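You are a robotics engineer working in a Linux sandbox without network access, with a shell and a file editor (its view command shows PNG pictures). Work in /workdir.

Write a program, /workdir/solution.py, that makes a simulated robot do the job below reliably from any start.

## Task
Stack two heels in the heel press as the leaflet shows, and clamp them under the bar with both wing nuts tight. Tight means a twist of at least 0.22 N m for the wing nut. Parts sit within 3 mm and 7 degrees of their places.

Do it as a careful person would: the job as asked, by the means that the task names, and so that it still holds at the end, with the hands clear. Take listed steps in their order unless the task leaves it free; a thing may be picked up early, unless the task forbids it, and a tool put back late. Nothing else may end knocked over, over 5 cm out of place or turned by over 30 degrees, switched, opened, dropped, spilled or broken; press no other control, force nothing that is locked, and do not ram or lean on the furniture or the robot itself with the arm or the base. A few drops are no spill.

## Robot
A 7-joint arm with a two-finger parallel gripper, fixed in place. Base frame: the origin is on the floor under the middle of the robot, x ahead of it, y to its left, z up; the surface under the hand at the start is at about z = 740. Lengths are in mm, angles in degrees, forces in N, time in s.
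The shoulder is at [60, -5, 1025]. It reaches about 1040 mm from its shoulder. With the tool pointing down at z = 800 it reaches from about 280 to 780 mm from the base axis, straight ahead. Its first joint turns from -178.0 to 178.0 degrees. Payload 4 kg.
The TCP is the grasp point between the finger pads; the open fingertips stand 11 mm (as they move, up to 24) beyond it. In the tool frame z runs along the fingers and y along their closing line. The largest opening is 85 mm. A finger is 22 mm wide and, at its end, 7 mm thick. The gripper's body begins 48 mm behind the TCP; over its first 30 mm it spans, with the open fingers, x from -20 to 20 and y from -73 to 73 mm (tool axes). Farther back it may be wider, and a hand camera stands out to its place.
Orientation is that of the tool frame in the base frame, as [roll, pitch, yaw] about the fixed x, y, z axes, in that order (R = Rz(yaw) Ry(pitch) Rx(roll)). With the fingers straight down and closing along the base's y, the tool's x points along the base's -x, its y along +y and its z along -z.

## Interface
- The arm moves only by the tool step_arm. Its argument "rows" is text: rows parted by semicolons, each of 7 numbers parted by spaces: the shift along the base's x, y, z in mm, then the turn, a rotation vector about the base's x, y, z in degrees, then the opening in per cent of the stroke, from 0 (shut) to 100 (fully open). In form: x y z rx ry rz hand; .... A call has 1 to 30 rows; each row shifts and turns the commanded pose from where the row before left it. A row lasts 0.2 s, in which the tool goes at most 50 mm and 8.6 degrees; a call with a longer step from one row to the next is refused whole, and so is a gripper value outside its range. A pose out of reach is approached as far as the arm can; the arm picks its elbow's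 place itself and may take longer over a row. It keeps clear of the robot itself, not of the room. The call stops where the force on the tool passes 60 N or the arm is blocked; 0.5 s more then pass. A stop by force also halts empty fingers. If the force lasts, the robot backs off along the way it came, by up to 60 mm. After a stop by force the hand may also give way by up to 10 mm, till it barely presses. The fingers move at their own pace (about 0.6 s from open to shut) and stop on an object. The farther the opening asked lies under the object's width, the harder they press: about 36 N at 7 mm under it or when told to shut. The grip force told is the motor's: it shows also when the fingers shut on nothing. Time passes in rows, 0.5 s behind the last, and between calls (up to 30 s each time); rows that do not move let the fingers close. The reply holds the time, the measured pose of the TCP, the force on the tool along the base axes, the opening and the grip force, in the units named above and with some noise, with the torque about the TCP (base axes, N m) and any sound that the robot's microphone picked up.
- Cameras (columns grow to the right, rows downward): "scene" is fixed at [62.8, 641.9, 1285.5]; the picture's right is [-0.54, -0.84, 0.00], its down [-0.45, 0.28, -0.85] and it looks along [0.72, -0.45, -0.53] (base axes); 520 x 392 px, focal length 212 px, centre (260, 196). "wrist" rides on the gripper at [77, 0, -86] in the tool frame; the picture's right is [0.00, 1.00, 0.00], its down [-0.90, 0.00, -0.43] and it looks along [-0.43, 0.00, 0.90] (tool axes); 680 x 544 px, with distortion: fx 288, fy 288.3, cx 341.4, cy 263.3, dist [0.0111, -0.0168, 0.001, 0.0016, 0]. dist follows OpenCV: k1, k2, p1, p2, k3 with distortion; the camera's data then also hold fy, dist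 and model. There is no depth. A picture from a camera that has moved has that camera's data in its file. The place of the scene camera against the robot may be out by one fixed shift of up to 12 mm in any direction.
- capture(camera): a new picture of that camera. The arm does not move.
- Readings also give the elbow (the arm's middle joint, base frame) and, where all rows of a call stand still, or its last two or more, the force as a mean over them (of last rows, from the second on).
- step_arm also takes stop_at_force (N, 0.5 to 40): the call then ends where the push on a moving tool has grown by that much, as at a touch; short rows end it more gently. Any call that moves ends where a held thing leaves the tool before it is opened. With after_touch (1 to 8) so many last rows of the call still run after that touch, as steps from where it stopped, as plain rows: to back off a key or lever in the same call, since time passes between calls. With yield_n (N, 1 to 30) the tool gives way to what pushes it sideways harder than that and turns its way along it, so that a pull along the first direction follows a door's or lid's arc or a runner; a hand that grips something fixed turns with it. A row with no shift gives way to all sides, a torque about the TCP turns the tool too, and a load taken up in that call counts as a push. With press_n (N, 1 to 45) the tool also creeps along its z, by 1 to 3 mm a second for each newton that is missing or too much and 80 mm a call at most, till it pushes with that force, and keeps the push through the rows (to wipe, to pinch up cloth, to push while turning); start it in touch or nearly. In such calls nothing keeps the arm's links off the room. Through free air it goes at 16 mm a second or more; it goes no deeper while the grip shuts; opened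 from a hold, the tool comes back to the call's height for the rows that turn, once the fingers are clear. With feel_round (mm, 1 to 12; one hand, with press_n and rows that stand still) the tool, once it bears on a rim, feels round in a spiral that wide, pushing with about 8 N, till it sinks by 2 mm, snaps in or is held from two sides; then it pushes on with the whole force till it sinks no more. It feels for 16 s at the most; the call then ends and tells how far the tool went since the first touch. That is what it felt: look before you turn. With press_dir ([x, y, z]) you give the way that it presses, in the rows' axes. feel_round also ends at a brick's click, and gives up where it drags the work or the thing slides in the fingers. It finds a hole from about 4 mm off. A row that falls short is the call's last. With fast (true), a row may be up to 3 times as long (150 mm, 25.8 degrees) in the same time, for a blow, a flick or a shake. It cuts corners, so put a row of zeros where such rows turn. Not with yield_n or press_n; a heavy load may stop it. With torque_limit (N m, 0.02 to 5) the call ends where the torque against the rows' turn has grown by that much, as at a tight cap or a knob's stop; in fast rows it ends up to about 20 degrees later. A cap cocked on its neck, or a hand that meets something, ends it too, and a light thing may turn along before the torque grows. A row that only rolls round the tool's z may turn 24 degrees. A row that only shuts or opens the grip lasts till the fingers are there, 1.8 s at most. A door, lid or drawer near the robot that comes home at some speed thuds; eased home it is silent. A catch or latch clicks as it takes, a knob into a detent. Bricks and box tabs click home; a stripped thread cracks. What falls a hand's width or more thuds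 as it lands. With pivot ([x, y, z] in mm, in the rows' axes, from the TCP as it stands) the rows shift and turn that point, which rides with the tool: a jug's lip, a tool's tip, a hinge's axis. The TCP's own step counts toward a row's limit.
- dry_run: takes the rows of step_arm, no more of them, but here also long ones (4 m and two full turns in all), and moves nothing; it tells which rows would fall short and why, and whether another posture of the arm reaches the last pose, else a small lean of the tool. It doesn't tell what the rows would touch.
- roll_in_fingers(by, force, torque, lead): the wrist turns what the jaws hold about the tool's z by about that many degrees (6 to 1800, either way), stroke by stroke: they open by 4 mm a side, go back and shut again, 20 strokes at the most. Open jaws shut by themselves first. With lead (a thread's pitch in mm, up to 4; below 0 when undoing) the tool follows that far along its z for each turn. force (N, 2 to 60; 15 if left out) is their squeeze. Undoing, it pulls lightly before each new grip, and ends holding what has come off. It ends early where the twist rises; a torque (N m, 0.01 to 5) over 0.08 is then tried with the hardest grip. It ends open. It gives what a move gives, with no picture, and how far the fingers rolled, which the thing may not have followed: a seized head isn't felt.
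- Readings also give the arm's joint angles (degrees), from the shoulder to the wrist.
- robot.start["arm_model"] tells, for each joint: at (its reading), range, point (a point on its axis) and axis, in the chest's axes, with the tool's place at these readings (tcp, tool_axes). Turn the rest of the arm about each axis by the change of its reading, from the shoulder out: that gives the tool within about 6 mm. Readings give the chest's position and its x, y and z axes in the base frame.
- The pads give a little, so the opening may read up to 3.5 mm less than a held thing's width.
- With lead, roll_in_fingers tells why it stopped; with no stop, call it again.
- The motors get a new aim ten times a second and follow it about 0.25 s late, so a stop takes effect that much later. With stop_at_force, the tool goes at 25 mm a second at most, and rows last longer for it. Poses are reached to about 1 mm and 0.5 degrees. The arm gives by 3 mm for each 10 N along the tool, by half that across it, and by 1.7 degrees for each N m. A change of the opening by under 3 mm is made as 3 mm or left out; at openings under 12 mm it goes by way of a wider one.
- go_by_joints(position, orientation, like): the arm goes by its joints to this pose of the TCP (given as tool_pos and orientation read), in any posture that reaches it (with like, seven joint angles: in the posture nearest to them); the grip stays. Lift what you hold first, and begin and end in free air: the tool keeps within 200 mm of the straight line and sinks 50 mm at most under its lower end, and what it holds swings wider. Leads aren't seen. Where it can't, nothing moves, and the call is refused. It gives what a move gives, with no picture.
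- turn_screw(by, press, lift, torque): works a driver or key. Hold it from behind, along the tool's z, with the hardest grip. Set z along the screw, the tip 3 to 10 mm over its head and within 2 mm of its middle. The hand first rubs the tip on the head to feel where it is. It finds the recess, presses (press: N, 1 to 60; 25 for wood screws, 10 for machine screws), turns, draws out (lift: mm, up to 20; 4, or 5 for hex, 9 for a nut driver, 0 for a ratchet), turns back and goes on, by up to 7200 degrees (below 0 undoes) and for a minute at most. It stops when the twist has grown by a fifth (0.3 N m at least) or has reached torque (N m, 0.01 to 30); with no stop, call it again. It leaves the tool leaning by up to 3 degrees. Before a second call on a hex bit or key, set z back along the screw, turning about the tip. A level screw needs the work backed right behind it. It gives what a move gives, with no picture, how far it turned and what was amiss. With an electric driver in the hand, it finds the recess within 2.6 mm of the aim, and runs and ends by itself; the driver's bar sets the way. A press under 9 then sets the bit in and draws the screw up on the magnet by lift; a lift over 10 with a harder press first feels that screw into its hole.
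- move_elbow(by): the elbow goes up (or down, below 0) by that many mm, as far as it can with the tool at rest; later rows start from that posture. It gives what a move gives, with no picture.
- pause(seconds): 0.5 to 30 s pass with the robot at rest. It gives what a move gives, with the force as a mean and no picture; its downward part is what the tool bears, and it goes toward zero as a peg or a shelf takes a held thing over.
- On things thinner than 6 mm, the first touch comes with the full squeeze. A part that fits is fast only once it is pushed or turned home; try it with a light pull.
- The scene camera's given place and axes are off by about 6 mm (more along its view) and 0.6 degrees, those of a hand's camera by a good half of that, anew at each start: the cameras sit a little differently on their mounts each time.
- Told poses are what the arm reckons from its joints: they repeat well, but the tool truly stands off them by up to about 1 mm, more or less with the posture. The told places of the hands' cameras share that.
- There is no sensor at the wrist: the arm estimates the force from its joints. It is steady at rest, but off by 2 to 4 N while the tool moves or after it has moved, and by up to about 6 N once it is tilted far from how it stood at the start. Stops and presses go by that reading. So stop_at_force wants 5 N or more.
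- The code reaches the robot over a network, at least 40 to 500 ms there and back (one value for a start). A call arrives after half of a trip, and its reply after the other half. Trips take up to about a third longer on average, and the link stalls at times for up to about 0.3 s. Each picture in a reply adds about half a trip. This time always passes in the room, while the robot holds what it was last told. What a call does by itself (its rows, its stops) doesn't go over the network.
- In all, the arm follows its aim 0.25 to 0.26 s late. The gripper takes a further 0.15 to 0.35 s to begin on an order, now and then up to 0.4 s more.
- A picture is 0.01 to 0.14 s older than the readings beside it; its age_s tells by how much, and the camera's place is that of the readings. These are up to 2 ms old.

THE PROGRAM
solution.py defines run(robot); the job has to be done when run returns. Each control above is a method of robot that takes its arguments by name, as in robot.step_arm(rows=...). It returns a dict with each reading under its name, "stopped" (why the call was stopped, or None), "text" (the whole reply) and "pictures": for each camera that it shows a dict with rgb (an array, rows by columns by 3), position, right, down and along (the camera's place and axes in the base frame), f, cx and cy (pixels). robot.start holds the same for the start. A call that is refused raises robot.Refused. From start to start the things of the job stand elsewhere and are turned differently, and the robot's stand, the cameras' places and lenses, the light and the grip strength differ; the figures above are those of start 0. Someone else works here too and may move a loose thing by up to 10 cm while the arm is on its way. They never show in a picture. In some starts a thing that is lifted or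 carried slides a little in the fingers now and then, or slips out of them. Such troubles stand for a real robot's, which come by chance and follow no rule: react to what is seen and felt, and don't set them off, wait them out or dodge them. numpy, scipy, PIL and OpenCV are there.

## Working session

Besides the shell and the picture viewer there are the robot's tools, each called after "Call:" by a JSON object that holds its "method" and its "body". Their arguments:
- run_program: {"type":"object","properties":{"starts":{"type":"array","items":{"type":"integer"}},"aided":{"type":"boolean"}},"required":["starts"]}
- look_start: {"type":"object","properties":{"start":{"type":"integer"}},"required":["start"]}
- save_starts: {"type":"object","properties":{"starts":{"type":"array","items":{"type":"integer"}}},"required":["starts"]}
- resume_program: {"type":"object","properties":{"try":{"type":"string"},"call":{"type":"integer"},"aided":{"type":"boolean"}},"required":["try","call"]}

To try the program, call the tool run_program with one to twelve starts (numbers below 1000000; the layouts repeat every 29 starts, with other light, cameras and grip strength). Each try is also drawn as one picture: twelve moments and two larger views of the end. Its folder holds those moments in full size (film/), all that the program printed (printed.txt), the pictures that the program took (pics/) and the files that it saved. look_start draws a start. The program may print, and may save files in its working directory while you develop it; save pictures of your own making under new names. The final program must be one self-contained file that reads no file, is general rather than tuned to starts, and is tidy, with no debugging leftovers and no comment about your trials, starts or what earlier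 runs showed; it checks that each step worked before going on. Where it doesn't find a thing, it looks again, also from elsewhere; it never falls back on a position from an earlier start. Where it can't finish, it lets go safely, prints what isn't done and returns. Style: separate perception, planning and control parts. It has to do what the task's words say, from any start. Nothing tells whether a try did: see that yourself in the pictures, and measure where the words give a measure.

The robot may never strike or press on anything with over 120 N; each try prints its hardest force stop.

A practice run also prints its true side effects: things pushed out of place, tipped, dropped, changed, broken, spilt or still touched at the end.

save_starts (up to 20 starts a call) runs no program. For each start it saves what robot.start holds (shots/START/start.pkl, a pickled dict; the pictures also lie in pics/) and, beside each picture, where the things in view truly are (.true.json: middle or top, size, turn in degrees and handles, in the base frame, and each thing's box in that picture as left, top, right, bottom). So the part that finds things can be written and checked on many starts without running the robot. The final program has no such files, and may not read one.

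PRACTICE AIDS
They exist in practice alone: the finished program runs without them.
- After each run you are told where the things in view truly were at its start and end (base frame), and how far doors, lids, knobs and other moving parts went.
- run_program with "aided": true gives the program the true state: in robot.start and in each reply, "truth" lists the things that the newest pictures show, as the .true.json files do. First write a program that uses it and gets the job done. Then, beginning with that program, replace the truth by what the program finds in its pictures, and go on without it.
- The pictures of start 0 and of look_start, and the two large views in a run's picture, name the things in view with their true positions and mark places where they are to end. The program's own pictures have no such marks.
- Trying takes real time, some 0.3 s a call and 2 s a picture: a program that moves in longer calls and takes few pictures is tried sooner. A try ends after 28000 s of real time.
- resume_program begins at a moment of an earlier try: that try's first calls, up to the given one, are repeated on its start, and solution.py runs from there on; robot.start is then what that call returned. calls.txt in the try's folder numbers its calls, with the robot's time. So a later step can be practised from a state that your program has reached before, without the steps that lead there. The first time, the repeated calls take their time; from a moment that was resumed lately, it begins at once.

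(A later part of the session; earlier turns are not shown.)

```bash
cd /workdir && cat src/p0*.py src/p1*.py
```

```text
"""Stack two heels in the heel press, lay the bar on them and tighten both wing nuts.

The file has five parts: models, perception, planning, control and the job itself.
Lengths are in mm, angles in degrees; poses are 4 x 4 matrices in the base frame.
"""
import functools
import itertools
from dataclasses import dataclass, replace

import cv2
import numpy as np
from scipy.optimize import least_squares
from scipy.spatial import cKDTree
from scipy.spatial.transform import Rotation


# ======================================================================================
# Models: poses, the hand, the press and the parts
# ======================================================================================

class Trouble(Exception):
    """A step did not work; the message says what was seen or felt."""


def shift(x=0.0, y=0.0, z=0.0):
    pose = np.eye(4)
    pose[:3, 3] = x, y, z
    return pose


def turn(x=0.0, y=0.0, z=0.0):
    """The pose of a rotation vector."""
    pose = np.eye(4)
    pose[:3, :3] = cv2.Rodrigues(np.radians([x, y, z], dtype=float))[0]
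    return pose


def nudge(six):
    """The pose of three shifts and a rotation vector."""
    return shift(*six[:3]) @ turn(*six[3:])


def inverse(pose):
    return np.linalg.inv(pose)


def apply(pose, points):
    return np.asarray(points, float) @ pose[:3, :3].T + pose[:3, 3]


def difference(start, goal):
    """Shift and rotation vector, along the base axes, that lead from one pose to another."""
    rotation = Rotation.from_matrix(goal[:3, :3] @ start[:3, :3].T)
    return np.r_[goal[:3, 3] - start[:3, 3], rotation.as_rotvec(degrees=True)]


def stepped(pose, row):
    """A pose after a shift and a turn along the base axes; the reverse of difference."""
    return shift(*(pose[:3, 3] + row[:3])) @ turn(*row[3:]) @ shift(*-pose[:3, 3]) @ pose


def distance(a, b):
    return float(np.linalg.norm(a[:3, 3] - b[:3, 3]))


def mismatch(points, others):
    """How far each point lies from the nearest of some others."""
    return cKDTree(others).query(points)[0]


def wrap(angle):
    return (angle + 180.0) % 360.0 - 180.0


def yaw_of(pose):
    """The direction of a pose's x axis, judged by its y axis, which stays level under a tilt."""
    return float(np.degrees(np.arctan2(-pose[0, 1], pose[1, 1])))


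def slant_of(pose):
    """The angle between a pose's z axis and the vertical."""
    return float(np.degrees(np.arccos(np.clip(pose[2, 2], -1, 1))))


def level(x, y, z, yaw):
    return shift(x, y, z) @ turn(z=yaw)


def raised(pose, height):
    return shift(z=height) @ pose


def at_height(pose, z):
    return raised(pose, z - pose[2, 3])


def backed(tool, by):
    """A tool pose drawn back from a grip: upward, as far as that goes without moving toward either finger."""
    up = (0, 0, 1) - tool[2, 1] * tool[:3, 1]
    return shift(*(by * up / np.linalg.norm(up))) @ tool


DOWN = turn(x=180)


def tool_pose(point, heading, tilt=0.0):
    """Fingers down, the camera on the side of heading; a tilt swings the fingers to that side."""
    return level(*point, heading) @ turn(y=-tilt) @ DOWN


BENCH_Z = 740.0
SHOULDER = np.array([60.0, 0.0, 1025.0])
STROKE = 85.0


def fingertip_z(opening):
    """How far the fingertips stand beyond the TCP; they swing forward as they shut."""
    return np.sqrt(57.15 ** 2 - (opening / 2 - 4.9) ** 2) - 32.5


@functools.lru_cache(maxsize=None)
def hand_boxes(opening):
    """Boxes (lower and upper corners, tool frame) that enclose the hand; fingers first."""
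    y, tip = opening / 2, fingertip_z(opening)
    finger = [((-11, y, tip - 38), (11, y + 7, tip)),
              ((-9, y + 7, tip - 38), (9, y + 12, tip - 7)),
              ((-14, y + 1, tip - 57), (14, y + 18, tip - 37)),
              ((-14, y + 18, tip - 62), (14, y + 31, tip - 44)),
              ((-20, 0.4 * y + 4, tip - 80), (20, 0.5 * y + 52, tip - 57)),
              ((-20, 30, -92), (20, 71, tip - 80))]
    mirrored = [((lo[0], -hi[1], lo[2]), (hi[0], -lo[1], hi[2])) for lo, hi in finger]
    body = [((-20, -42, -100), (20, 42, -48)),
            ((-42, -42, -330), (42, 42, -100)),
            ((-53, -19, -120), (-20, 19, -82)),
            ((38, -46, -172), (86, 46, -138)),
            ((38, -22, -122), (103, 22, -82))]
    return np.array(finger + mirrored + body, float)


def circle(centre, radius, count):
    """Points on a level circle, and their outward normals."""
    angle = (np.arange(count) + 0.5) * 2 * np.pi / count
    normals = np.c_[np.cos(angle), np.sin(angle), np.zeros(count)]
    return np.add(centre, radius * normals), normals


def along_polygon(corners, spacing):
    """Evenly spaced points on an anticlockwise level polygon, and their outward normals."""
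    corners = np.asarray(corners, float)
    sides = np.roll(corners, -1, 0) - corners
    lengths = np.linalg.norm(sides, axis=1)
    ends = np.cumsum(lengths)
    count = int(ends[-1] / spacing)
    run = (np.arange(count) + 0.5) * ends[-1] / count
    side = np.searchsorted(ends, run)
    ahead = sides[side] / lengths[side, None]
    points = corners[side] + ahead * (run - ends[side] + lengths[side])[:, None]
    return np.c_[points, np.zeros(count)], np.c_[ahead[:, 1], -ahead[:, 0], np.zeros(count)]


def rectangle(half_x, half_y):
    return np.array([(half_x, -half_y), (half_x, half_y), (-half_x, half_y), (-half_x, -half_y)], float)


def heel_outline(width, margin=0.0):
    """A heel's outline about the middle of its two pin holes; x points to its round back."""
    radius, corner = width / 2 + margin, width / 2 - 1.5 + margin
    angle = np.radians(np.linspace(-90, 90, 37))
    back = np.c_[width / 2 - 19 + radius * np.cos(angle), radius * np.sin(angle)]
    across = np.linspace(1, -1, 13)
    return np.r_[back, np.c_[-18 - margin - 2 * across ** 2, corner * across]]


# The press, about the middle of its plate's top; x points away from its lettering.
PLATE = rectangle(54, 134)
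PLATE_HEIGHT = 16.0
SCREWS = [(x, y, 0.5) for x in (-43, 43) for y in (-124, 124)]
HEEL_PLACES = (46.0, -46.0)
PIN_HOLES = (10.0, -10.0)
PIN_HEIGHT = 40.7
STUD_X, STUD_PLACES, STUD_HEIGHT = 3.0, (108.0, -108.0), 63.3
LEAD = 1.25
CAUGHT_DEPTH = 3.0  # How far a nut sits down its stud once the thread has caught.

# The leaflet is a tent card: half its width, half its depth and its height.
LEAFLET = (210.0, 96.5, 265.0)

# Picture channels. A model edge names the one that falls from its inside to its outside;
# the last two stand for a step either way in brightness or in warmth.
BRIGHT, WARM, DARK, ANY_LIGHT, ANY_WARMTH = range(5)


@dataclass
class Edges:
    """Points on a thing's edges; seen from the camera, the inside lies left of each tangent."""
    points: np.ndarray
    tangents: np.ndarray
    channels: np.ndarray
    weights: np.ndarray

    @staticmethod
    def flat(points, normals, channels, weight=1.0):
        ones = np.ones(len(points))
        return Edges(points, np.cross((0, 0, 1), normals), (channels * ones).astype(int), weight * ones)

    @staticmethod
    def join(*groups):
        return Edges(*(np.concatenate(columns) for columns in zip(*(vars(group).values() for group in groups))))

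    def only(self, chosen):
        return Edges(*(column[chosen] for column in vars(self).values()))


def press_edges(_eye):
    """The screws' sockets and both sides of the printed heel outlines."""
    groups = [Edges.flat(*circle(screw, 1.9, 12), DARK, 2.0) for screw in SCREWS]
    for y in HEEL_PLACES:
        points, normals = along_polygon(heel_outline(58, 1.9) + (0, y), 5.0)
        groups.append(Edges.flat(points + 0.9 * normals, normals, BRIGHT, 0.3))
        groups.append(Edges.flat(points - 0.9 * normals, normals, DARK, 0.3))
    return Edges.join(*groups)


def leaflet_edges(_eye):
    """The foot and the sides of the leaflet's front face, about the middle of its foot."""
    half, depth, height = LEAFLET
    slope = np.hypot(depth, height)
    points, normals = along_polygon(rectangle(slope / 2, half) + (slope / 2, 0), 12.0)
    face = turn(y=-np.degrees(np.arctan2(height, depth)))
    edges = Edges.flat(points, normals, BRIGHT).only(points[:, 0] < 0.7 * slope)
    return Edges(apply(face, edges.points), apply(face, edges.tangents), edges.channels, edges.weights)


@dataclass
class Pinch:
    """A place on a part for the pads: the middle between them, the turn of their line from y, and their gap.

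    With doubt, it holds less surely; only some pinches leave the fingers room in the press.
    A roll of a quarter turn lays their line along the part's z. In a rough pinch the gap may end up smaller.
    """
    point: tuple
    yaw: float
    width: float
    doubt: float = 0.0
    fits_press: bool = False
    tilts: tuple = (0, 15, -15, 25, -25, 35, 45)
    roll: float = 0.0
    rough: bool = False

    @property
    def jaws(self):
        return level(*self.point, self.yaw) @ turn(x=self.roll)


class Slab:
    """A flat part; its frame lies in its underside.

    Its hull is points on its rims, and its shell adds some on its top. Its body and corners are a few points
    inside it and on its edges, for a quick comparison with a picture.
    """
    CHAMFER = 0.3

    def __init__(self, name, colour, outline, thickness, holes, hole_radius, pinches):
        self.name, self.colour, self.outline, self.thickness = name, colour, outline, thickness
        self.holes, self.hole_radius, self.pinches = holes, hole_radius, pinches
        long = colour == "metal"
        self.middle = np.r_[(outline.min(0) + outline.max(0)) / 2, thickness / 2]
        self.rests, self.flip = [np.eye(4)], shift(z=thickness) @ turn(x=180)
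        self.rim, self.normals = along_polygon(outline, 5.0 if long else 2.5)
        top = self.rim + (0, 0, thickness)
        self.hull = np.r_[self.rim, top]
        self.shell = np.concatenate([self.hull] + [(top - inset * self.normals)[::2] for inset in (7, 14)])
        rim, normals = along_polygon(outline, 18.0 if long else 7.0)
        self.corners = Edges.join(*(Edges.flat(rim + (0, 0, z), normals, ANY_LIGHT) for z in (0, thickness)))
        self.body = np.concatenate([rim - inset * normals + (0, 0, z)
                                    for inset, z in ((2, 1), (2, thickness - 1), (11, thickness / 2))])
        offsets = [(0, 0, 0), *([(0, 30, 0), (0, -30, 0)] if long else circle((0, 0, 0), 13, 6)[0])]
        self.fallen_pinches = pinches + [
            Pinch(tuple(self.middle + offset), 0, thickness, 1 + np.linalg.norm(offset) / 6, roll=roll)
            for roll in (90, -90) for offset in offsets]

    def faces(self):
        """Point sets whose pictures make up the part's patch of colour."""
        return [np.c_[self.outline, np.full(len(self.outline), self.thickness)]]

    def edges(self, eye):
        top = self.rim + (0, 0, self.thickness)
        wall = ((eye - top) * self.normals).sum(1) * self.thickness / max(eye[2], 30.0)
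        if self.colour == "black":
            rim = Edges.flat(np.where(wall[:, None] > 0, self.rim, top), self.normals, DARK, np.where(wall > 0, 0.6, 1))
        elif self.colour == "metal":
            rim = Edges.flat(top - self.CHAMFER * self.normals, self.normals, ANY_LIGHT)
        else:
            rim = Edges.flat(top, self.normals, np.where(wall > 1, BRIGHT, WARM), np.where(abs(wall) < 1, 0.5, 1))
        return Edges.join(rim, *(Edges.flat(*circle((0, y, self.thickness), self.hole_radius, 16), DARK, 2.0)
                                 for y in self.holes))

    def edges_askew(self, eye):
        """Edges for any attitude and background: of the face toward the eye, and the far rim where the wall shows."""
        near = self.thickness * (eye[2] > self.thickness / 2)
        wall = ((eye - self.rim) * self.normals).sum(1) > 0.12 * abs(eye[2])
        outer = ANY_LIGHT if self.colour in ("black", "metal") else ANY_WARMTH
        holes = self.holes if abs(eye[2]) > 0.5 * np.linalg.norm(eye) else ()
        return Edges.join(
            Edges.flat(self.rim + (0, 0, near), self.normals, np.where(wall, ANY_LIGHT, outer), np.where(wall, 0.3, 1)),
            Edges.flat(self.rim + (0, 0, self.thickness - near), self.normals, outer).only(wall),
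            *(Edges.flat(*circle((0, y, near), self.hole_radius, 16), ANY_LIGHT, 1.5) for y in holes))


class WingNut:
    """Its frame lies in its foot, with z along the thread and y along the wings."""
    name, colour = "wing nut", "brass"
    RADIUS, LENGTH, SPAN, TIP_Z = 8.5, 12.0, 42.0, 15.5
    WING = [(7.0, 3.0), (11.0, 3.3), (20.9, 12.5), (21.0, 18.5), (19.2, 21.4), (16.0, 22.0), (12.2, 21.3), (7.0, 11.0)]
    middle = np.array([0, 0, 11.0])
    LYING, UPRIGHT = shift(z=RADIUS) @ turn(y=90), np.eye(4)
    ON_WINGS = shift(z=13.9) @ turn(y=125)
    rests = [LYING, LYING @ turn(z=19), LYING @ turn(z=-19), ON_WINGS, UPRIGHT]
    pinches = [Pinch((0, 0, TIP_Z), 0, SPAN, 0, True), Pinch((0, 0, TIP_Z), 180, SPAN, 0, True)]
    lying_pinches = [Pinch((0, 0, z), yaw, 42.0, 2, tilts=(0,)) for z in (10, 21) for yaw in (0, 180)]
    lying_pinches += [Pinch((0, 0, 10), 0, 20.0, 4, tilts=(0, 12, 24, 32, -12, -24), roll=roll) for roll in (90, -90)]
    fallen_pinches = pinches + lying_pinches[-2:] + [Pinch((0, 0, 7), yaw, 17.0, 1) for yaw in (90, -90)]
    fallen_pinches += [Pinch((0, y, 15), yaw, 3.2, 8) for y in (20, -20) for yaw in (90, -90)]

    def __init__(self):
        hub = np.concatenate([circle((0, 0, z), self.RADIUS, 24)[0] for z in (0, self.LENGTH)])
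        wing = np.array([(x, y, z) for x in (-1.6, 1.6) for y, z in self.WING])
        self.pieces = [hub, wing, wing * (1, -1, 1)]
        self.hull = self.shell = np.concatenate(self.pieces)
        self.body = np.concatenate([0.82 * each + 0.18 * each.mean(0) for each in (hub[::2], *self.pieces[1:])])
        self.edges_askew = self.edges

    def faces(self):
        return [piece[cv2.convexHull(piece[:, axes].astype(np.float32), returnPoints=False).ravel()]
                for piece in self.pieces for axes in ([0, 1], [1, 2], [0, 2])]

    def silhouette(self, eye):
        facing = np.linalg.inv(Rotation.align_vectors([eye - self.middle], [(0, 0, 1)])[0].as_matrix())

        def flatten(points):
            local = (points - eye) @ facing.T
            return (local[:, :2] * 100 / -local[:, 2:]).astype(np.float32)

        rings = [piece[cv2.convexHull(flatten(piece), returnPoints=False).ravel()] for piece in self.pieces]
        points, tangents = [], []
        for ring in rings:
            others = [flatten(other) for other in rings if other is not ring]
            for a, b in zip(ring, np.roll(ring, -1, 0)):
                length = np.linalg.norm(np.diff(flatten(np.array([a, b])), axis=0)) * np.linalg.norm(eye) / 100
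                count = int(length / 1.5 + 0.6)
                along = a + np.outer((np.arange(count) + 0.5) / max(count, 1), b - a)
                for point, flat in zip(along, flatten(along).tolist()):
                    if all(cv2.pointPolygonTest(other, flat, True) < -0.3 for other in others):
                        points.append(point)
< truncated lines 355-695 >
... picture of a part's patch of colour on the level plane at a height, centred under its middle."""
    patch = np.zeros((2 * half + 1,) * 2, np.uint8)
    for face in kind.faces():
        rays = apply(pose, face) - eye
        points = eye[:2] + rays[:, :2] * (height - eye[2]) / rays[:, 2:] - apply(pose, kind.middle)[:2]
        cv2.fillPoly(patch, [np.round((points / step + half) * 16).astype(np.int32)], 1, shift=4)
    return patch


def resting(kind, rest, point, yaw, floor):
    """The pose of a part that rests on the floor in a given way, with its middle over a point."""
    return level(point[0], point[1], floor, yaw) @ shift(*-apply(rest, kind.middle)[:2]) @ rest


def match_patches(view, kind, near, floor):
    """Poses near a point at which a part's shape covers its colour, and little of it lies around."""
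    step, half, height = 1.25, 32, floor + 9
    sheet = Sheet(view, shift(near[0], near[1], height), 85, 85, step)
    mask = colour_mask(sheet, kind.colour).astype(np.float32)
    guesses = []
    for rest in kind.rests:
        best, angle = -1.0, 0.0
        for yaw in range(0, 360, 8):
            patch = patch_of(kind, resting(kind, rest, near, yaw, floor), view.eye, height, step, half)
            ring = cv2.dilate(patch, np.ones((7, 7))) - patch
            score = cv2.filter2D(mask, -1, np.float32(patch / patch.sum() - ring / ring.sum()),
                                 borderType=cv2.BORDER_CONSTANT)
            best, angle = np.maximum(best, score), np.where(score > best, yaw, angle)
        peaks = (best >= cv2.dilate(np.float32(best), np.ones((25, 25))) - 1e-6) & (best > 0.45)
        for row, column in zip(*np.nonzero(peaks)):
            point = sheet.points[row, column]
            guesses.append((best[row, column], resting(kind, rest, point, angle[row, column], floor)))
    return guesses


def bar_guesses(sheet):
    """Poses of the bar at pairs of dark spots that lie as far apart as its holes."""
    light = np.log(sheet.rgb.mean(2) + 0.1)
    size = int(18 / sheet.step) | 1
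    window = np.ones((size, size))
    depth = cv2.GaussianBlur(cv2.morphologyEx(light, cv2.MORPH_BLACKHAT, window), (0, 0), 2.5 / sheet.step)
    spots = (depth >= cv2.dilate(depth, window)) & (depth > 0.3) & sheet.seen
    around = cv2.morphologyEx(sheet.rgb.min(2), cv2.MORPH_CLOSE, window)
    for a, b in itertools.combinations(sheet.points[spots & (around > 0.6)], 2):
        if abs(np.linalg.norm(a - b) - 2 * STUD_PLACES[0]) < 6:
            yield level(*(a + b)[:2] / 2, a[2] - BAR.thickness, np.degrees(np.arctan2(*(a - b)[1::-1])) + 90)


def fit_resting(view, part):
    """The pose of a part that rests about where it is thought to; a lying nut may have rolled."""
    kind, pivot = part.kind, level(*part.middle, yaw_of(part.pose))
    spread = (5, 5, 0.6, 8, 3, 10) if part.lying else (5, 5, 0.3, 0.1, 0.1, 10)
    best = None
    for yaw in (0,) if kind is BAR else (0, 18, -18):
        fit = fit_model([view], kind.edges, pivot @ turn(z=yaw) @ inverse(pivot) @ part.pose, spread, pivot=pivot)
        if best is None or fit.support > best.support:
            best = fit
        if not 0.35 < best.support < 0.85:
            break
    return best


def fit_stacked(view, part):
    """The pose of a flat part in the press, where things of any colour may lie beneath it."""
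    def outline(eye):
        edges = part.kind.edges(eye).only(slice(len(part.kind.rim)))
        edges.channels[edges.channels == WARM] = ANY_WARMTH
        return edges

    return fit_model([view], outline, part.pose, (2, 2, 0.3, 0.1, 0.1, 3), (3, 2, 1.5, 1))


def rate_guess(view, part, match):
    """Fit a part from a guess whose patch of colour matches to some degree; returns its merit and its pose.

    From above, a nut on its wings looks like one on its side, which is the commoner rest.
    """
    fit = fit_resting(view, part)
    sound = fit.support > (0.58 if part.kind is NUT else 0.68) and fit.seen > 0.75 and match + fit.support > 1.3
    return sound * (match + fit.support - 0.17 * (slant_of(fit.pose) > 110)), Part(part.kind, fit.pose)


def find_again(view, part, floor):
    """The present pose of a part that should be about where it was, or None; a nut may rest in another way."""
    if part.kind is not NUT:
        fit = fit_resting(view, part)
        return fit.pose if fit.support > 0.65 else None
    guesses = [(match, Part(NUT, pose)) for match, pose in match_patches(view, NUT, part.middle, floor)]
    rated = [rate_guess(view, guess, match) for match, guess in guesses
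             if np.linalg.norm(guess.middle - part.middle) < 20]
    merit, found = max(rated, key=lambda item: item[0], default=(0, None))
    return found.pose if merit else None


def find_parts(view, kinds, allowed, floor):
    """The loose parts of some kinds that a view shows, the best first; allowed tells where to look for them."""
    span = 1.3 * (view.eye[2] - floor)
    sheet = Sheet(view, shift(*view.eye[:2], floor + 9), span, span, span / 330)
    candidates = []
    for colour in sorted({kind.colour for kind in kinds} - {"metal"}):
        for area, near in blobs(sheet, colour_mask(sheet, colour)):
            if (60 < area < 1500 if colour == "brass" else 900 < area < 9000) and allowed(near):
                candidates += [(score, Part(kind, guess)) for kind in kinds if kind.colour == colour
                               for score, guess in match_patches(view, kind, near, floor)]
    if BAR in kinds:
        sheet = Sheet(view, raised(sheet.plane, 3), span, span, sheet.step)
        candidates += [(0.8, Part(BAR, guess)) for guess in bar_guesses(sheet)
                       if all(allowed(end) for end in apply(guess, [(0, y, 12) for y in STUD_PLACES]))]
    rated = [rate_guess(view, part, match) for match, part in candidates if allowed(part.middle)]
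    found = []
    for merit, part in sorted(rated, key=lambda item: -item[0]):
        if merit and all(np.linalg.norm(part.middle - other.middle) > 18 for other in found):
            found.append(part)
    return found


def fit_held(view, kind, expected, pinch):
    """The pose of a part in the fingers, where rubber is squashed.

    One view tells too little of its depth, so a slide toward the fingertips shows as a shift toward the camera.
    """
    pivot = shift(*(apply(expected, pinch.point) - view.tool[:3, 3])) @ view.tool
    squeeze = min(1, view.opening / pinch.width) if kind is TIP else 1
    squash = pinch.jaws @ np.diag([1, squeeze, 1, 1]) @ inverse(pinch.jaws)
    spread = (3, 1, 0.05, 0.2, 1.5 if kind is BAR else 0.3, 2)
    fit = fit_model([view], kind.edges, expected @ squash, spread, pivot=pivot)
    return replace(fit, pose=fit.pose @ inverse(squash))


def unexplained(sheet, colour, known):
    """The sheet's pixels of a colour; they count little where a known part of that colour is to be seen."""
    covered = np.zeros(sheet.seen.shape, np.uint8)
    for part in sorted(known, key=lambda part: part.middle[2]):
        outline = cv2.convexHull(sheet.pixels(apply(part.pose, part.kind.hull)).round().astype(np.int32))
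        cv2.fillConvexPoly(covered, outline, int(part.kind.colour == colour))
    return np.float32(colour_mask(sheet, colour) * (1 - 0.6 * cv2.dilate(covered, np.ones((5, 5)))))


class Clues:
    """What one view tells of a fallen part: where its colour is, and where steps run in each of eight directions."""

    def __init__(self, view, kind, plane, half, known):
        self.kind, self.sheet = kind, Sheet(view, plane, half, half, 1.25)
        self.colour = cv2.GaussianBlur(unexplained(self.sheet, kind.colour, known), (0, 0), 1.0)
        self.sheet.seen[[0, -1]] = self.sheet.seen[:, [0, -1]] = False
        rgb = cv2.GaussianBlur(np.sqrt(self.sheet.rgb), (0, 0), 0.8)
        gx, gy = (cv2.Sobel(rgb, -1, *order, scale=1 / 8) for order in ((1, 0), (0, 1)))
        slopes = [np.linalg.norm(gx * float(np.sin(angle)) - gy * float(np.cos(angle)), axis=2)
                  for angle in (np.arange(8) + 0.5) * np.pi / 8]
        steps = [np.clip((slopes[index] - 1.5 * slopes[index - 4]) / 0.04, 0, 1) for index in range(8)]
        self.steps = {blur: np.array([cv2.GaussianBlur(cv2.dilate(step, np.ones((blur, blur))), (0, 0), blur / 3)
                                      for step in steps]) for blur in (7, 3)}

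    def _cells(self, points):
        pixels = (self.sheet.pixels(points) + 0.5).astype(np.int32).clip(0, len(self.colour) - 1)
        return pixels[..., 1], pixels[..., 0]

    def tally(self, body, corners, tangents, blur):
        """For many poses, the shares of body points seen and coloured, and of corner points seen and on steps.

        A nut has no sharp edges, so its colour counts twice.
        """
        cells = self._cells(body)
        shares = [self.sheet.seen[cells].mean(1), self.colour[cells].mean(1)]
        if self.kind is NUT:
            return np.array(shares + shares)
        ahead = self.sheet.pixels(corners + tangents) - self.sheet.pixels(corners)
        direction = np.floor(np.arctan2(ahead[..., 1], ahead[..., 0]) * (8 / np.pi)).astype(np.int32) % 8
        cells = self._cells(corners)
        seen = self.sheet.seen[cells]
        return np.array(shares + [seen.mean(1), (self.steps[blur][(direction, *cells)] * seen).mean(1)])


def fallen_guesses(views, kind, near, known, floor):
    """Scores and poses near a point, in any attitude, that match all views; the best first.

    Many poses are drawn at random; the most promising ones then climb by ever smaller random changes.
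    """
    reach, half, count = (110, 260, 60000) if kind is BAR else (35, 105, 15000)
    clues = [Clues(view, kind, shift(near[0], near[1], floor + 20), half, known) for view in views]
    rims, ways = (kind.body, kind.body) if kind is NUT else (kind.corners.points, kind.corners.tangents)
    local = [np.float32(points) for points in (kind.body - kind.middle, rims - kind.middle, ways)]
    taken = [part.middle for part in known] + [(0, 0, 0)]

    def rate(middles, turns, blur):
        body, corners, tangents = (points @ np.float32(turns.as_matrix()).transpose(0, 2, 1) for points in local)
        body, corners = (points + np.float32(middles)[:, None] for points in (body, corners))
        seen, coloured, traced, on_steps = sum(clue.tally(body, corners, tangents, blur) for clue in clues)
        likeness = coloured / np.maximum(seen, 1.5) * (0.3 + on_steps / np.maximum(traced, 1.5)) / 1.3
        return likeness - (floor - body[..., 2].min(1)).clip(0) / 30 - (1 - mismatch(middles, taken) / 8).clip(0)

    rng = np.random.default_rng(0)
    heights = floor + 4 + rng.exponential(18, count).clip(0, 75)
    middles = np.c_[near[:2] + rng.uniform(-reach, reach, (count, 2)), heights]
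    leans = rng.normal(size=(count, 2)) * rng.choice([5, 20, 60], (count, 1))
    if kind is BAR:
        leans[:, 1] = rng.normal(0, 6, count)
    turns = Rotation.from_euler("yxz", np.c_[leans, rng.uniform(0, 360, count)], degrees=True)
    best, brood = np.argsort(-rate(middles, turns, 7))[:60], 30
    for size in np.geomspace(1, 0.08, 14):
        parents = np.repeat(best, brood)
        change = size * rng.normal(size=(len(parents), 6)) * (rng.random((len(parents), 6)) < 0.6)
        change *= (4, 20, 5, 4, 30, 4) if kind is BAR else (5, 5, 5, 20, 20, 25)
        change[::brood] = 0
        middles = middles[parents] + turns[parents].apply(change[:, :3])
        turns = turns[parents] * Rotation.from_rotvec(change[:, 3:], degrees=True)
        scores = rate(middles, turns, 7 if size > 0.4 else 3)
        best = scores.reshape(-1, brood).argmax(1) + brood * np.arange(len(best))
    return [(scores[index], nudge(np.r_[middles[index], turns[index].as_rotvec(degrees=True)]) @ shift(*-kind.middle))
            for index in best[np.argsort(-scores[best])]]


def fit_fallen(views, kind, near, known, floor):
    """The merit and the pose of a part of a kind that lies near a point in any attitude; the merit may be 0.

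    Colour tells little of a nut's attitude, so its plain rests on the bench and on the press's plate are tried first.
    """
    guesses, tried, found = fallen_guesses(views, kind, near, known, floor), [], [(0.0, None)]
    if kind is NUT:
        rests = [(match, pose) for view in views[:2] for z in (0, PLATE_HEIGHT)
                 for match, pose in match_patches(view, NUT, near, floor + z)
                 if np.linalg.norm(pose[:2, 3] - near[:2]) < 40]
        guesses = [(guesses[0][0], pose) for _, pose in sorted(rests, key=lambda rest: -rest[0])[:8]] + guesses
    for score, guess in guesses:
        points = apply(guess, kind.hull)
        fresh = all(mismatch(points, other).mean() > 1.5 for other in tried)
        if fresh and score > 0.4 and len(tried) < (16 if kind is NUT else 4):
            tried.append(points)
            pivot = guess @ shift(*kind.middle)
            fit = fit_model(views, kind.edges_askew, guess, (4, 4, 4, 10, 10, 10), (3, 2, 1.5, 1), pivot)
            if fit.support > 0.55 and fit.seen > 0.3 and fit.support + score > (1.47 if kind is BAR else 1.27):
                found.append((fit.support + score, fit.pose))
    return max(found, key=lambda item: item[0])


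def is_flipped(view, part):
    """Whether a heel tip has its ribs away from its z axis: the other face shows two dark holes."""
    above = apply(inverse(part.pose), view.eye)[2] > TIP.thickness / 2
    line = Sheet(view, part.pose @ shift(z=TIP.thickness * above), 1, 17, 1.0).rgb.mean((1, 2))
    holed = max(line[16 + int(y):19 + int(y)].mean() for y in PIN_HOLES) < 0.86 * np.median(line)
    return bool(above == holed)


def find_fallen(views, kinds, near, known, floor):
    """The part of one of some kinds that close views show near a point, or None."""
    fits = [(*fit_fallen(views, kind, near, known, floor), kind) for kind in kinds]
    _, pose, kind = max(fits, key=lambda item: item[0])
    if pose is None:
        return None
    part = Part(kind, pose if kind is NUT or pose[2, 2] > 0 else pose @ kind.flip, askew=True)
    points = apply(part.pose, kind.hull)
    view = max(views, key=lambda each: each.sees(points).mean() + abs(apply(inverse(part.pose), each.eye)[2]) / 1000)
    rest = find_again(view, Part(kind, resting(kind, np.eye(4), part.middle, yaw_of(part.pose), floor)), floor)
    if rest is not None and mismatch(points, apply(rest, kind.hull)).max() < 3.5:
        part = Part(kind, rest)
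    part.flipped = kind is TIP and is_flipped(view, part)
    return part


def stains(view, colour, known, floor):
    """Points at which a view shows a patch of a colour that no known part accounts for, the largest first."""
    span = 1.3 * (view.eye[2] - floor)
    sheet = Sheet(view, shift(*view.eye[:2], floor + 20), span, span, span / 330)
    least, most = {"brass": (40, 1500), "metal": (0, 0)}.get(colour, (200, 9000))
    return [point for area, point in blobs(sheet, unexplained(sheet, colour, known) > 0.7) if least < area < most]
```

```bash
cd /workdir && cat dev/exp_slip.py && cat dev/build.sh && cat dev/sum.sh && cat src/p3_control.py
```

```text
# deliberate drops while carrying
_go=Job.go_over; RNG=[None]; DROPS=[0]; PD={'brown':.13,'tan':.13,'black':.35,'metal':.35,'brass':.25}
def _go_over(self,goal):
    if RNG[0] is None: RNG[0]=np.random.default_rng(int(abs(self.scene.press[0,3]*1000+self.scene.press[1,3]*77)))
    load,arm=self.load,self.arm
    if load is not None and DROPS[0]<4 and distance(arm.aim,at_height(goal,arm.aim[2,3]))>60 and RNG[0].random()<PD[load.part.kind.colour]:
        route=plan_route(self.scene,arm.aim,goal,arm.opening,apply(load.held,load.part.kind.hull))
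        if route:
            n=max(1,int(len(route)*RNG[0].uniform(.15,1.05))); DROPS[0]+=1
            arm.travel(route[:n]); a=arm.asked
            log('DEV DROP',load.part.kind.name,apply(inverse(self.scene.press),arm.pose[:3,3]).round())
            arm.work_fingers(min(85,load.pinch.width+12)); arm.work_fingers(a)
            arm.travel(route[n-1:n+3]); raise Trouble('dev drop')
    return _go(self,goal)
Job.go_over=_go_over
#!/bin/bash
cd /workdir; cat src/p*.py "$@" > solution.py; python3 -c "import ast;ast.parse(open('solution.py').read())"
#!/bin/bash
# sum.sh RUNPREFIX : one line per recovery
for r in /workdir/runs/$1_*; do echo "== ${r##*/}"; grep -h "BUG\|TROUBLE in \(advance\|recover\|tighten\|get_b\)\|inspect\|askew.*pinch\|flipped.*pinch\|UNFLIP\|DEV" $r/log.txt | grep -v "dev drop" | sed 's/TROUBLE in advance/T/; s/ heel lift//; s/the arm did not get through (stopped in//; s/: the held thing left.*/ SLIP/; s/(array(\[[^]]*\]),//; s/\[ *[-0-9.]* \+[-0-9.]* \+[-0-9.]* *\]//; s/  */ /g; s/rubber heel //; s/the fingers did not shut on the/NOSHUT/; s/ as they should//; s/ pinch.*//' | tr -d "'" | tr '\n' ';' | cut -c1-${2:-900}; echo; done


# ======================================================================================
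# Control
# ======================================================================================

class Arm:
    """Moves the tool through poses, works the fingers and takes pictures."""

    def __init__(self, robot):
        self.robot = robot
        self.mount = np.eye(4)
        self._read(robot.start)
        self.tool_from_camera = inverse(told_camera(robot.start["pictures"]["wrist"])) @ self.pose
        self.asked = min(self.opening, STROKE)
        self._lose_aim()

    def _read(self, reply):
        self.reply = reply
        self.pose = shift(*reply["tool_pos"])
        self.pose[:3, :3] = Rotation.from_euler("xyz", reply["orientation"], degrees=True).as_matrix()
        self.opening = float(reply["gripper_width"])
        self.joints = np.array(reply["joint angles"], float)

    def _call(self, control, **arguments):
        try:
            self._read(control(**arguments))
        except self.robot.Refused as refusal:
            self._lose_aim()
            raise Trouble(f"the robot refused a move ({refusal})") from refusal

    def _lose_aim(self):
        """The commanded pose is not told; after a stop it is estimated anew from where the tool rests."""
        self.aim, self.landings = self.pose.copy(), 1

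    def _send(self, poses, **options):
        """One call of step_arm; returns why it stopped, or None. The robot takes shifts in tenths of a mm."""
        rows = []
        for pose in poses:
            row = difference(self.aim, pose)
            row = np.r_[row[:3].round(1), row[3:].round(2)]
            self.aim = stepped(self.aim, row)
            rows.append(" ".join(f"{value:.2f}" for value in (*row, np.clip(100 * self.asked / STROKE, 0, 100))))
        self._call(self.robot.step_arm, rows=";".join(rows), **options)
        if self.reply["stopped"]:
            self._lose_aim()
        return self.reply["stopped"]

    def travel(self, poses):
        """Go through poses in free air and come to rest."""
        poses = poses + poses[-1:] * 2
        for first in range(0, len(poses), 30):
            stopped = self._send(poses[first:first + 30])
            error = difference(self.aim, self.pose)
            if stopped or np.linalg.norm(error[:3]) > 6 or np.linalg.norm(error[3:]) > 3:
                self._lose_aim()
                raise Trouble(f"the arm did not get through ({stopped or 'it fell short'})")
        self.landings += 1
        self.aim = stepped(self.aim, error / min(self.landings, 12))

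    def move(self, goal, stride=35.0):
        self.travel(between(self.aim, goal, stride))

    def feel(self, goal, force, stride=2.5):
        """Go slowly straight to a pose, ending early at a touch; returns how far short the tool stayed."""
        poses = between(self.aim, goal, stride)
        for first in range(0, len(poses), 30):
            if self._send(poses[first:first + 30], stop_at_force=force):
                break
        return self.pose[2, 3] - goal[2, 3]

    def work_fingers(self, opening):
        if abs(opening - self.asked) > 0.5:
            self.asked = opening
            self._send([self.aim])

    def settle(self):
        """Stand still till the fingers have come to rest."""
        self._send([self.aim] * 4)

    def twist(self, poses, torque):
        """Turn through up to 30 poses, until the torque has grown by an amount; returns whether it did."""
        stopped = self._send(poses, torque_limit=torque)
        if stopped and "torque" not in stopped:
            raise Trouble(f"the wrist did not get round ({stopped})")
        return bool(stopped)

    def lean(self, by):
        """Shift the commanded pose up or down while the tool is held fast, so that it pulls or pushes."""
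        self._send([raised(self.aim, by)] * 3)

    def raise_elbow(self):
        self._call(self.robot.move_elbow, by=400)
        self._lose_aim()

    @property
    def holds_something(self):
        return self.opening > self.asked + 3.5

    @property
    def wrist_flipped(self):
        return self.joints[5] < 0 and slant_of(self.pose) > 160

    def swing_to(self, goal):
        """Go by joints, high above the bench, into the posture with the elbow up; failing that, go straight."""
        angles = Rotation.from_matrix(goal[:3, :3]).as_euler("xyz", degrees=True)
        try:
            self._call(self.robot.go_by_joints, position=goal[:3, 3].tolist(), orientation=angles.tolist(),
                       like=[float(q) for q in posture(goal)])
            self._lose_aim()
        except Trouble:
            self.move(goal)

    def look(self):
        picture = self.robot.capture(camera="wrist")["pictures"]["wrist"]
        return View(picture, told_camera(picture) @ self.tool_from_camera, self.opening, self.mount)
```

```bash
cd /workdir && cat src/p4_job.py
```

```text
# ======================================================================================
# The job
# ======================================================================================

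# Places to look down on, about the press.
OVERVIEW = ((0, 330), (0, -330), (110, 0))
SEARCH = ((0, 0), (-130, -200), (-130, 200), (120, 250), (-120, 450), (120, -250), (-120, -450))

# Tool poses for calibrating the camera: x, y and z about the press, heading and tilt.
CALIBRATION = ((-60, 0, 200, 0, 0), (-60, 0, 110, 0, 0), (-70, 0, 130, 0, 25),
               (-25, 30, 150, -80, 0), (-25, -30, 150, 80, 0), (-30, 0, 130, 135, 0))

# The twist (N m) at which a wing nut is left: well over the 0.22 asked for, since the arm reads it only roughly.
TIGHT_TORQUE = 0.65


@dataclass
class Load:
    """A part in the fingers: where it is pinched, its pose in the tool frame, and how it can be set down."""
    part: Part
    pinch: Pinch
    held: np.ndarray
    rest: np.ndarray

    def tool_for(self, pose):
        return pose @ inverse(self.held)


class Job:
    """Finds the things, brings each part to its place and checks it there."""

    def __init__(self, robot):
        self.robot, self.arm = robot, Arm(robot)
        self.scene = self.load = None

    # ---- Looking around ----

    def find_press(self):
        """Look where the first picture shows something like the press, then all along the bench."""
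        arm = self.arm
        first = View(self.robot.start["pictures"]["wrist"], arm.pose, arm.opening, arm.mount)
        places = [pose[:3, 3] for pose in plate_candidates(first)[:2]]
        places += [apply(level(*SHOULDER[:2], 0, angle), (560, 0, 0)) for angle in (0, 35, -35, 70, -70)]
        arm.move(at_height(arm.aim, max(arm.aim[2, 3], ROAMING_Z + 30)))
        for place in places:
            arm.swing_to(overlook(place))
            view = arm.look()
            for guess in plate_candidates(view)[:3]:
                fit = fit_press(view, guess)
                if fit.support > 0.55 and fit.seen > 0.7:
                    return fit.pose, view
        raise Trouble("the heel press was not found")

    def get_bearings(self):
        """Find the press, the leaflet and the parts, and calibrate the camera on the press."""
        arm = self.arm
        press, view = self.find_press()
        views, close = [view], []
        for x, y in OVERVIEW:
            arm.move(overlook(apply(press, (x, y, 0)), yaw_of(press)), 45)
            views.append(arm.look())
        for x, y, z, heading, tilt in CALIBRATION:
            pose = tool_pose(apply(press, (x, y, z)), yaw_of(press) + heading, tilt)
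            if reachable(pose, slack=14):
                arm.move(pose, 45)
                close.append(arm.look())
        arm.mount, press = calibrate(close, press)
        for view in views + close:
            view.remount(arm.mount)
        self.scene = Scene(press, find_leaflet(views, press))
        for view in views + close:
            self.note_parts(view)
        self.search(())
        return True

    def look_from(self, pose):
        """The view from a pose, or None if there is no clear way to it."""
        route = plan_route(self.scene, self.arm.aim, pose, self.arm.opening)
        if route is None:
            return None
        self.arm.travel(route)
        return self.arm.look()

    def note_parts(self, view):
        """Add the missing parts that a view shows lying free; returns the colours and places of those that do not."""
        scene, doubtful = self.scene, []

        def allowed(point):
            return scene.in_sight(view.eye, point, on_bench=True) and all(
                np.linalg.norm(point - part.middle) > 18 for part in scene.loose)

        colours = {kind.colour for kind in scene.missing()}
        for part in find_parts(view, [kind for kind in KINDS if kind.colour in colours], allowed, scene.floor):
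            if not scene.lies_free(part):
                doubtful.append((part.kind.colour, part.middle))
            elif part.kind in scene.missing():
                scene.add(part)
        return doubtful

    def locate(self, view, part):
        """Update a resting part's pose from a view, or else forget the part; returns whether it was there."""
        pose = find_again(view, part, self.scene.floor)
        if pose is None:
            self.scene.loose.remove(part)
        else:
            part.pose = pose
        return pose is not None

    def check_parts(self, view, place):
        """Forget the loose parts about a place that a view should show but does not."""
        for part in list(self.scene.loose):
            if np.linalg.norm(part.middle[:2] - place[:2]) < 200 and view.sees(apply(part.pose, part.kind.hull)).all():
                if part.askew:
                    self.scene.loose.remove(part)
                else:
                    self.locate(view, part)

    def inspect(self, colour, point):
        """Look closely and from several sides for a missing part of a colour, however it lies."""
        scene, views = self.scene, []
        kinds = [kind for kind in scene.missing() if kind.colour == colour]
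        for pose in viewpoints(scene, point) if kinds else ():
            views += filter(None, [self.look_from(pose)])
        part = find_fallen(views, kinds, point, scene.known, scene.floor) if len(views) > 1 else None
        if part is not None:
            scene.add(part)

    def search(self, points):
        """Look down on a first point, then on further ones and all over the bench until all parts are accounted for.

        If none is missing at first, something may have been moved. Last of all, the press is looked at closely.
        """
        scene, inspected = self.scene, []
        complete = not scene.missing()
        places = [apply(scene.press, (x, y, 0)) for x, y in SEARCH + OVERVIEW]
        for index, place in enumerate([*points, *places]):
            if not scene.missing() and (index or not points):
                return
            view = self.look_from(overlook(place))
            if view is None:
                continue
            if complete:
                self.check_parts(view, place)
            suspects = self.note_parts(view)
            for kind in scene.missing():
                marks = [point for point in stains(view, kind.colour, scene.known, scene.floor)
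                         if scene.in_sight(view.eye, point, on_bench=False)]
                marks.sort(key=lambda point: np.linalg.norm(point[:2] - place[:2]))
                if kind is BAR and index <= len(points):
                    marks = [place]
                suspects += [(kind.colour, point) for point in marks[:2]]
            for colour, point in suspects:
                if all(colour != other or np.linalg.norm(point[:2] - done[:2]) > 30 for other, done in inspected):
                    inspected.append((colour, point))
                    self.inspect(colour, point)
        for kind, side in STEPS:
            if kind in scene.missing():
                self.inspect(kind.colour, scene.place_of(kind, side)[:3, 3])

    # ---- Handling parts ----

    def go_over(self, goal):
        """Travel to above a tool pose."""
        arm, load = self.arm, self.load
        carried = None if load is None else apply(load.held, load.part.kind.hull)
        route = plan_route(self.scene, arm.aim, goal, arm.opening, carried)
        if route is None:
            raise Trouble("no clear way was found for the hand")
        arm.travel(route)

    def rise(self):
        arm = self.arm
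        if arm.aim[2, 3] < self.scene.travel_z - 5:
            first = between(arm.aim, raised(arm.aim, 5), 2.5)
            arm.travel(first + between(first[-1], at_height(arm.aim, self.scene.travel_z), 20))

    def right_wrist(self):
        """A wrist that has flipped over comes back when the elbow is raised with the hand stretched out."""
        heading = azimuth(self.scene.press[:3, 3])
        point = apply(level(*SHOULDER[:2], 0, heading), (580, 0, self.scene.travel_z + 70))
        self.go_over(tool_pose(point, heading, 55))
        self.arm.raise_elbow()
        self.arm.move(tool_pose(point, heading))

    def aim(self, grip, family):
        """Look closely at a resting part; returns the grip as it now has to be, or None if it must be planned anew."""
        arm, scene, part = self.arm, self.scene, grip.part
        arm.work_fingers(grip.opening)
        self.go_over(hover_for(scene, grip.tool))
        view = arm.look()
        if not self.locate(view, part):
            raise Trouble(f"the {part.kind.name} is not where it was seen")
        part.flipped = part.kind is TIP and is_flipped(view, part)
        return best_grip(scene, [other for other in family(scene, part) if other.tilt == grip.tilt
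                                 and np.linalg.norm(difference(grip.tool, other.tool)[3:]) < 20])

    def take(self, grip):
        """Grip a part and lift it."""
        arm, scene, part, tool = self.arm, self.scene, grip.part, grip.tool
        arm.work_fingers(grip.opening)
        self.go_over(backed(tool, 20))
        arm.move(backed(tool, 20))
        if arm.feel(tool, 8) > 2.5:
            raise Trouble(f"the fingers met something beside the {part.kind.name}")
        arm.work_fingers(0 if grip.pinch.rough else max(0, grip.pinch.width - 9))
        if not (1.5 if grip.pinch.rough else grip.pinch.width - 5) < arm.opening < grip.pinch.width + 3:
            raise Trouble(f"the fingers did not shut on the {part.kind.name} as they should")
        held = inverse(arm.pose) @ part.pose
        self.load = Load(part, grip.pinch, shift(y=-apply(held, grip.pinch.point)[1]) @ held, grip.rest)
        scene.loose.remove(part)
        self.rise()

    def see_load(self):
        """Check that the part has not slid in the fingers; returns whether it was made out there.

        A heel's layer was measured better on the bench than it can be in the hand.
        """
        load, view = self.load, self.arm.look()
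        fit = fit_held(view, load.part.kind, view.tool @ load.held, load.pinch)
        seen, pinch = inverse(view.tool) @ fit.pose, shift(*load.pinch.point)
        moved = difference(load.held @ pinch, seen @ pinch)
        if np.linalg.norm(moved[:3]) > 2.4 or np.linalg.norm(moved[3:]) > 4:
            load.held = shift(z=3) @ load.held
            raise Trouble(f"the {load.part.kind.name} has slid in the fingers")
        if fit.support > 0.6 and load.part.kind not in LAYERS:
            load.held = seen
        return fit.support > 0.45

    def carry_over(self, place):
        """Bring the held part over a place; returns the tool's pose for putting it there."""
        self.go_over(self.load.tool_for(place))
        if not self.see_load():
            raise Trouble(f"the {self.load.part.kind.name} was not made out in the fingers")
        return self.load.tool_for(place)

    def let_go(self, opening):
        """Open the fingers and draw them back."""
        arm, self.load = self.arm, None
        arm.work_fingers(opening)
        if abs(arm.aim[2, 1]) > 0.2:
            arm.move(backed(arm.aim, 30), 5)
        self.rise()

    def lower_load(self, pose):
        """Bring the held part down on the bench; returns whether it met nothing on the way."""
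        tool = self.load.tool_for(pose)
        self.go_over(tool)
        self.arm.move(raised(tool, 22))
        return self.arm.feel(raised(tool, -6), 6, 1.5) < 12

    def set_down(self):
        """Set the held part down at a free spot of the bench; if it drops over there, look how it has come to lie.

        Where there is no such spot, it goes back to where it came from.
        """
        scene, load, taken = self.scene, self.load, []
        for _ in range(3):
            plan = plan_set_down(scene, load.part, load.held, load.pinch.width, load.rest, taken)
            if plan is None:
                break
            pose, opening = plan
            if self.lower_load(pose):
                self.let_go(opening)
                part = replace(load.part, pose=pose)
                if part.askew or load.pinch.rough or (part.kind is not NUT and slant_of(pose) > 1):
                    self.search([part.middle])
                else:
                    scene.add(part)
                return
            taken.append(pose[:3, 3])
            self.rise()
        self.lower_load(load.part.pose)
        self.let_go(load.pinch.width + 6)
        raise Trouble(f"no free spot was found for the {load.part.kind.name}")

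    def seat(self, place):
        """Lower the held part over the pins or studs into its place, and check it there."""
        arm, scene, load = self.arm, self.scene, self.load
        kind = load.part.kind
        if kind is BAR:
            place = min((place, place @ turn(z=180)), key=lambda pose: strain(load.tool_for(pose)))
        entry = scene.press[2, 3] + (STUD_HEIGHT if kind is BAR else PIN_HEIGHT) - place[2, 3]
        for aside in (0, 1.3, -1.3):
            tool = self.carry_over(place) @ shift(aside)
            arm.move(raised(tool, entry + 5))
            if arm.feel(raised(tool, -6), 10, 2.0) - 6 < 2.3:
                break
            self.rise()
        else:
            raise Trouble(f"the {kind.name} did not go down into its place")
        self.let_go(load.pinch.width + 10)
        if not self.note_placed(kind, place):
            raise Trouble(f"the {kind.name} is not seen in its place")

    def note_placed(self, kind, place):
        """Whether the camera shows a flat part in its place; if so, it counts as placed."""
        part = Part(kind, place)
        fit = fit_stacked(self.arm.look(), part)
        there = fit.support > 0.6 and fit.seen > 0.4 and distance(fit.pose, place) < 3
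        if there:
            self.scene.placed.append(part)
        return there

    # ---- The wing nuts ----

    def start_nut(self, stud):
        """Set the held nut on a stud, give it half a turn and try it with a light pull."""
        arm, load = self.arm, self.load
        place = min((stud @ turn(z=yaw) for yaw in range(0, 360, 5)),
                    key=lambda pose: abs(twist_of(load.tool_for(pose)) - 50))
        for _ in range(3):
            tool = self.carry_over(place)
            arm.move(raised(tool, 5))
            arm.feel(raised(tool, -8), 6, 0.7)
            arm.lean(-3.5)
            arm.twist([screwed(arm.aim, stud, angle) for angle in np.linspace(7.5, 180, 24)], 0.45)
            height = arm.pose[2, 3]
            arm.lean(6.5)
            if arm.pose[2, 3] - height < 1.0:
                arm.lean(height - arm.aim[2, 3])
                pose = level(*stud[:2, 3], stud[2, 3] - CAUGHT_DEPTH, yaw_of(arm.pose @ load.held))
                self.scene.placed.append(Part(NUT, pose))
                self.load = None
                arm.work_fingers(NUT.SPAN + 12)
                self.rise()
                return
            self.rise()
        raise Trouble("the wing nut did not catch on its stud")

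    def grip_hub(self, nut):
        """Take a nut on its stud by the hub, coming round clockwise so that the wrist's friction is taken up."""
        arm, tool = self.arm, hub_grip(nut.pose)
        lead_in = screwed(tool, nut.pose, -5)
        arm.work_fingers(NUT.SPAN + 12)
        if distance(arm.aim, tool) > 10:
            self.rise()
            self.go_over(lead_in)
            arm.move(raised(lead_in, 20))
            if arm.feel(lead_in, 8) > 2.5:
                raise Trouble("the fingers met something beside a wing nut")
            arm.move(tool)
        else:
            back = twist_of(lead_in) - twist_of(arm.aim)
            arm.travel(between(arm.aim, lead_in, laps=round((back - wrap(back)) / 360)) + [tool])
        arm.work_fingers(2 * NUT.RADIUS - 9)
        if not -4 < arm.opening - 2 * NUT.RADIUS < 6:
            nut.pose = nut.pose @ turn(z=-50)
            raise Trouble("the fingers did not shut on a wing nut's hub")
        return tool

    def turn_nut(self, nut, angle, pace, slip=0.0):
        """Screw a nut down by one stroke, at so many degrees a row; returns whether it came up tight.

        A stiff nut lags behind the fingers, so it is reckoned to have turned less by the slip.
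        """
        arm, tool = self.arm, self.grip_hub(nut)
        angles = np.arange(pace, min(angle, twist_of(tool) + 140) + 0.1, pace)
        tight = arm.twist([screwed(tool, nut.pose, each) for each in angles], TIGHT_TORQUE)
        turned = (yaw_of(tool) - yaw_of(arm.pose) + 90) % 360 - 90
        nut.pose = screwed(nut.pose, nut.pose, turned - slip)
        arm.work_fingers(NUT.SPAN + 12)
        return tight

    def tighten(self):
        """Run both nuts down near the bar and tighten them by turns, so that it stays level; then try each again."""
        nuts = [part for part in reversed(self.scene.placed) if part.kind is NUT]
        bar_top = self.scene.place_of(BAR, 0)[2, 3] + BAR.thickness
        for nut in nuts:
            while nut.pose[2, 3] > bar_top + 0.3:
                if self.turn_nut(nut, 180, 7.5):
                    break
        for _ in range(2):
            slack = nuts[::-1]
            for _ in range(20):
                slack = [nut for nut in slack if not self.turn_nut(nut, 90, 3.0, slip=10)]
            if slack:
                raise Trouble("a wing nut turns without getting tight")
        if any(nut.pose[2, 3] > bar_top + 0.8 for nut in nuts):
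            raise Trouble("a wing nut has stuck above the bar")
        return True

    # ---- The steps ----

    def advance(self, kind, side):
        """Bring a part of a kind one move nearer to its place; returns whether it is there."""
        scene, place = self.scene, self.scene.place_of(kind, side)
        if self.arm.wrist_flipped:
            self.right_wrist()
        if all(part.kind is not kind for part in scene.loose):
            raise Trouble(f"no {kind.name} was found")
        plan = next_grip(scene, kind)
        if plan is None:
            raise Trouble(f"the fingers have no room at the {kind.name}")
        grip, family = plan
        scene.failures.append(grip.manner)
        grip = grip if grip.part.askew else self.aim(grip, family)
        if grip is None:
            return False
        self.take(grip)
        onward = family is onward_grips and not grip.part.wrong_way_up
        if onward:
            self.see_load()
            (self.start_nut if kind is NUT else self.seat)(place)
        else:
            self.set_down()
        scene.failures.clear()
        return onward

    def get_clear(self):
        """Lift the hand clear of everything and put down what it still holds."""
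        arm = self.arm
        arm.settle()
        if not arm.holds_something:
            self.load = None
        if self.load is None:
            arm.work_fingers(min(STROKE, max(arm.asked, arm.opening + 8)))
        self.rise()
        if self.load is not None:
            self.set_down()

    def recover(self):
        """Get clear and look again where the trouble was."""
        if self.scene is not None:
            places = [self.arm.pose[:3, 3].copy()] + ([] if self.load is None else [self.load.part.middle])
            self.get_clear()
            self.search(places)

    def persist(self, step, tries):
        """Repeat a step until it reports that it is done; recover after each trouble, unless it just keeps coming."""
        troubles = []
        for _ in range(tries):
            try:
                if troubles:
                    self.recover()
                if step():
                    return
                troubles.clear()
            except (Trouble, ValueError, cv2.error) as trouble:
                print(f"Trouble: {trouble}.")
                troubles.append(str(trouble))
                if troubles[-4:] == troubles[-1:] * 4:
                    break
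        raise Trouble("the step could not be done")

    def do(self):
        """Work through the job; returns the names of the steps that are not done."""
        steps = [("find the press and the parts", self.get_bearings, 3)]
        steps += [(f"fit the {kind.name}" + ("" if kind is BAR else (" on the left", " on the right")[side]),
                   functools.partial(self.advance, kind, side), 14) for kind, side in STEPS]
        steps += [("tighten the wing nuts", self.tighten, 5)]
        for index, (_, step, tries) in enumerate(steps):
            try:
                self.persist(step, tries)
            except Trouble:
                return [name for name, _, _ in steps[index:]]
        return []

    def withdraw(self):
        """Leave the hand empty and high above the bench."""
        if self.scene is not None:
            self.get_clear()
            self.go_over(overlook(self.scene.press[:3, 3]))


def run(robot):
    job = Job(robot)
    left = job.do()
    try:
        job.withdraw()
    except Trouble as trouble:
        print(f"Trouble: {trouble}.")
    print(f"Not done: {'; '.join(left)}." if left else "Both heels are clamped, and both wing nuts are tight.")
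```

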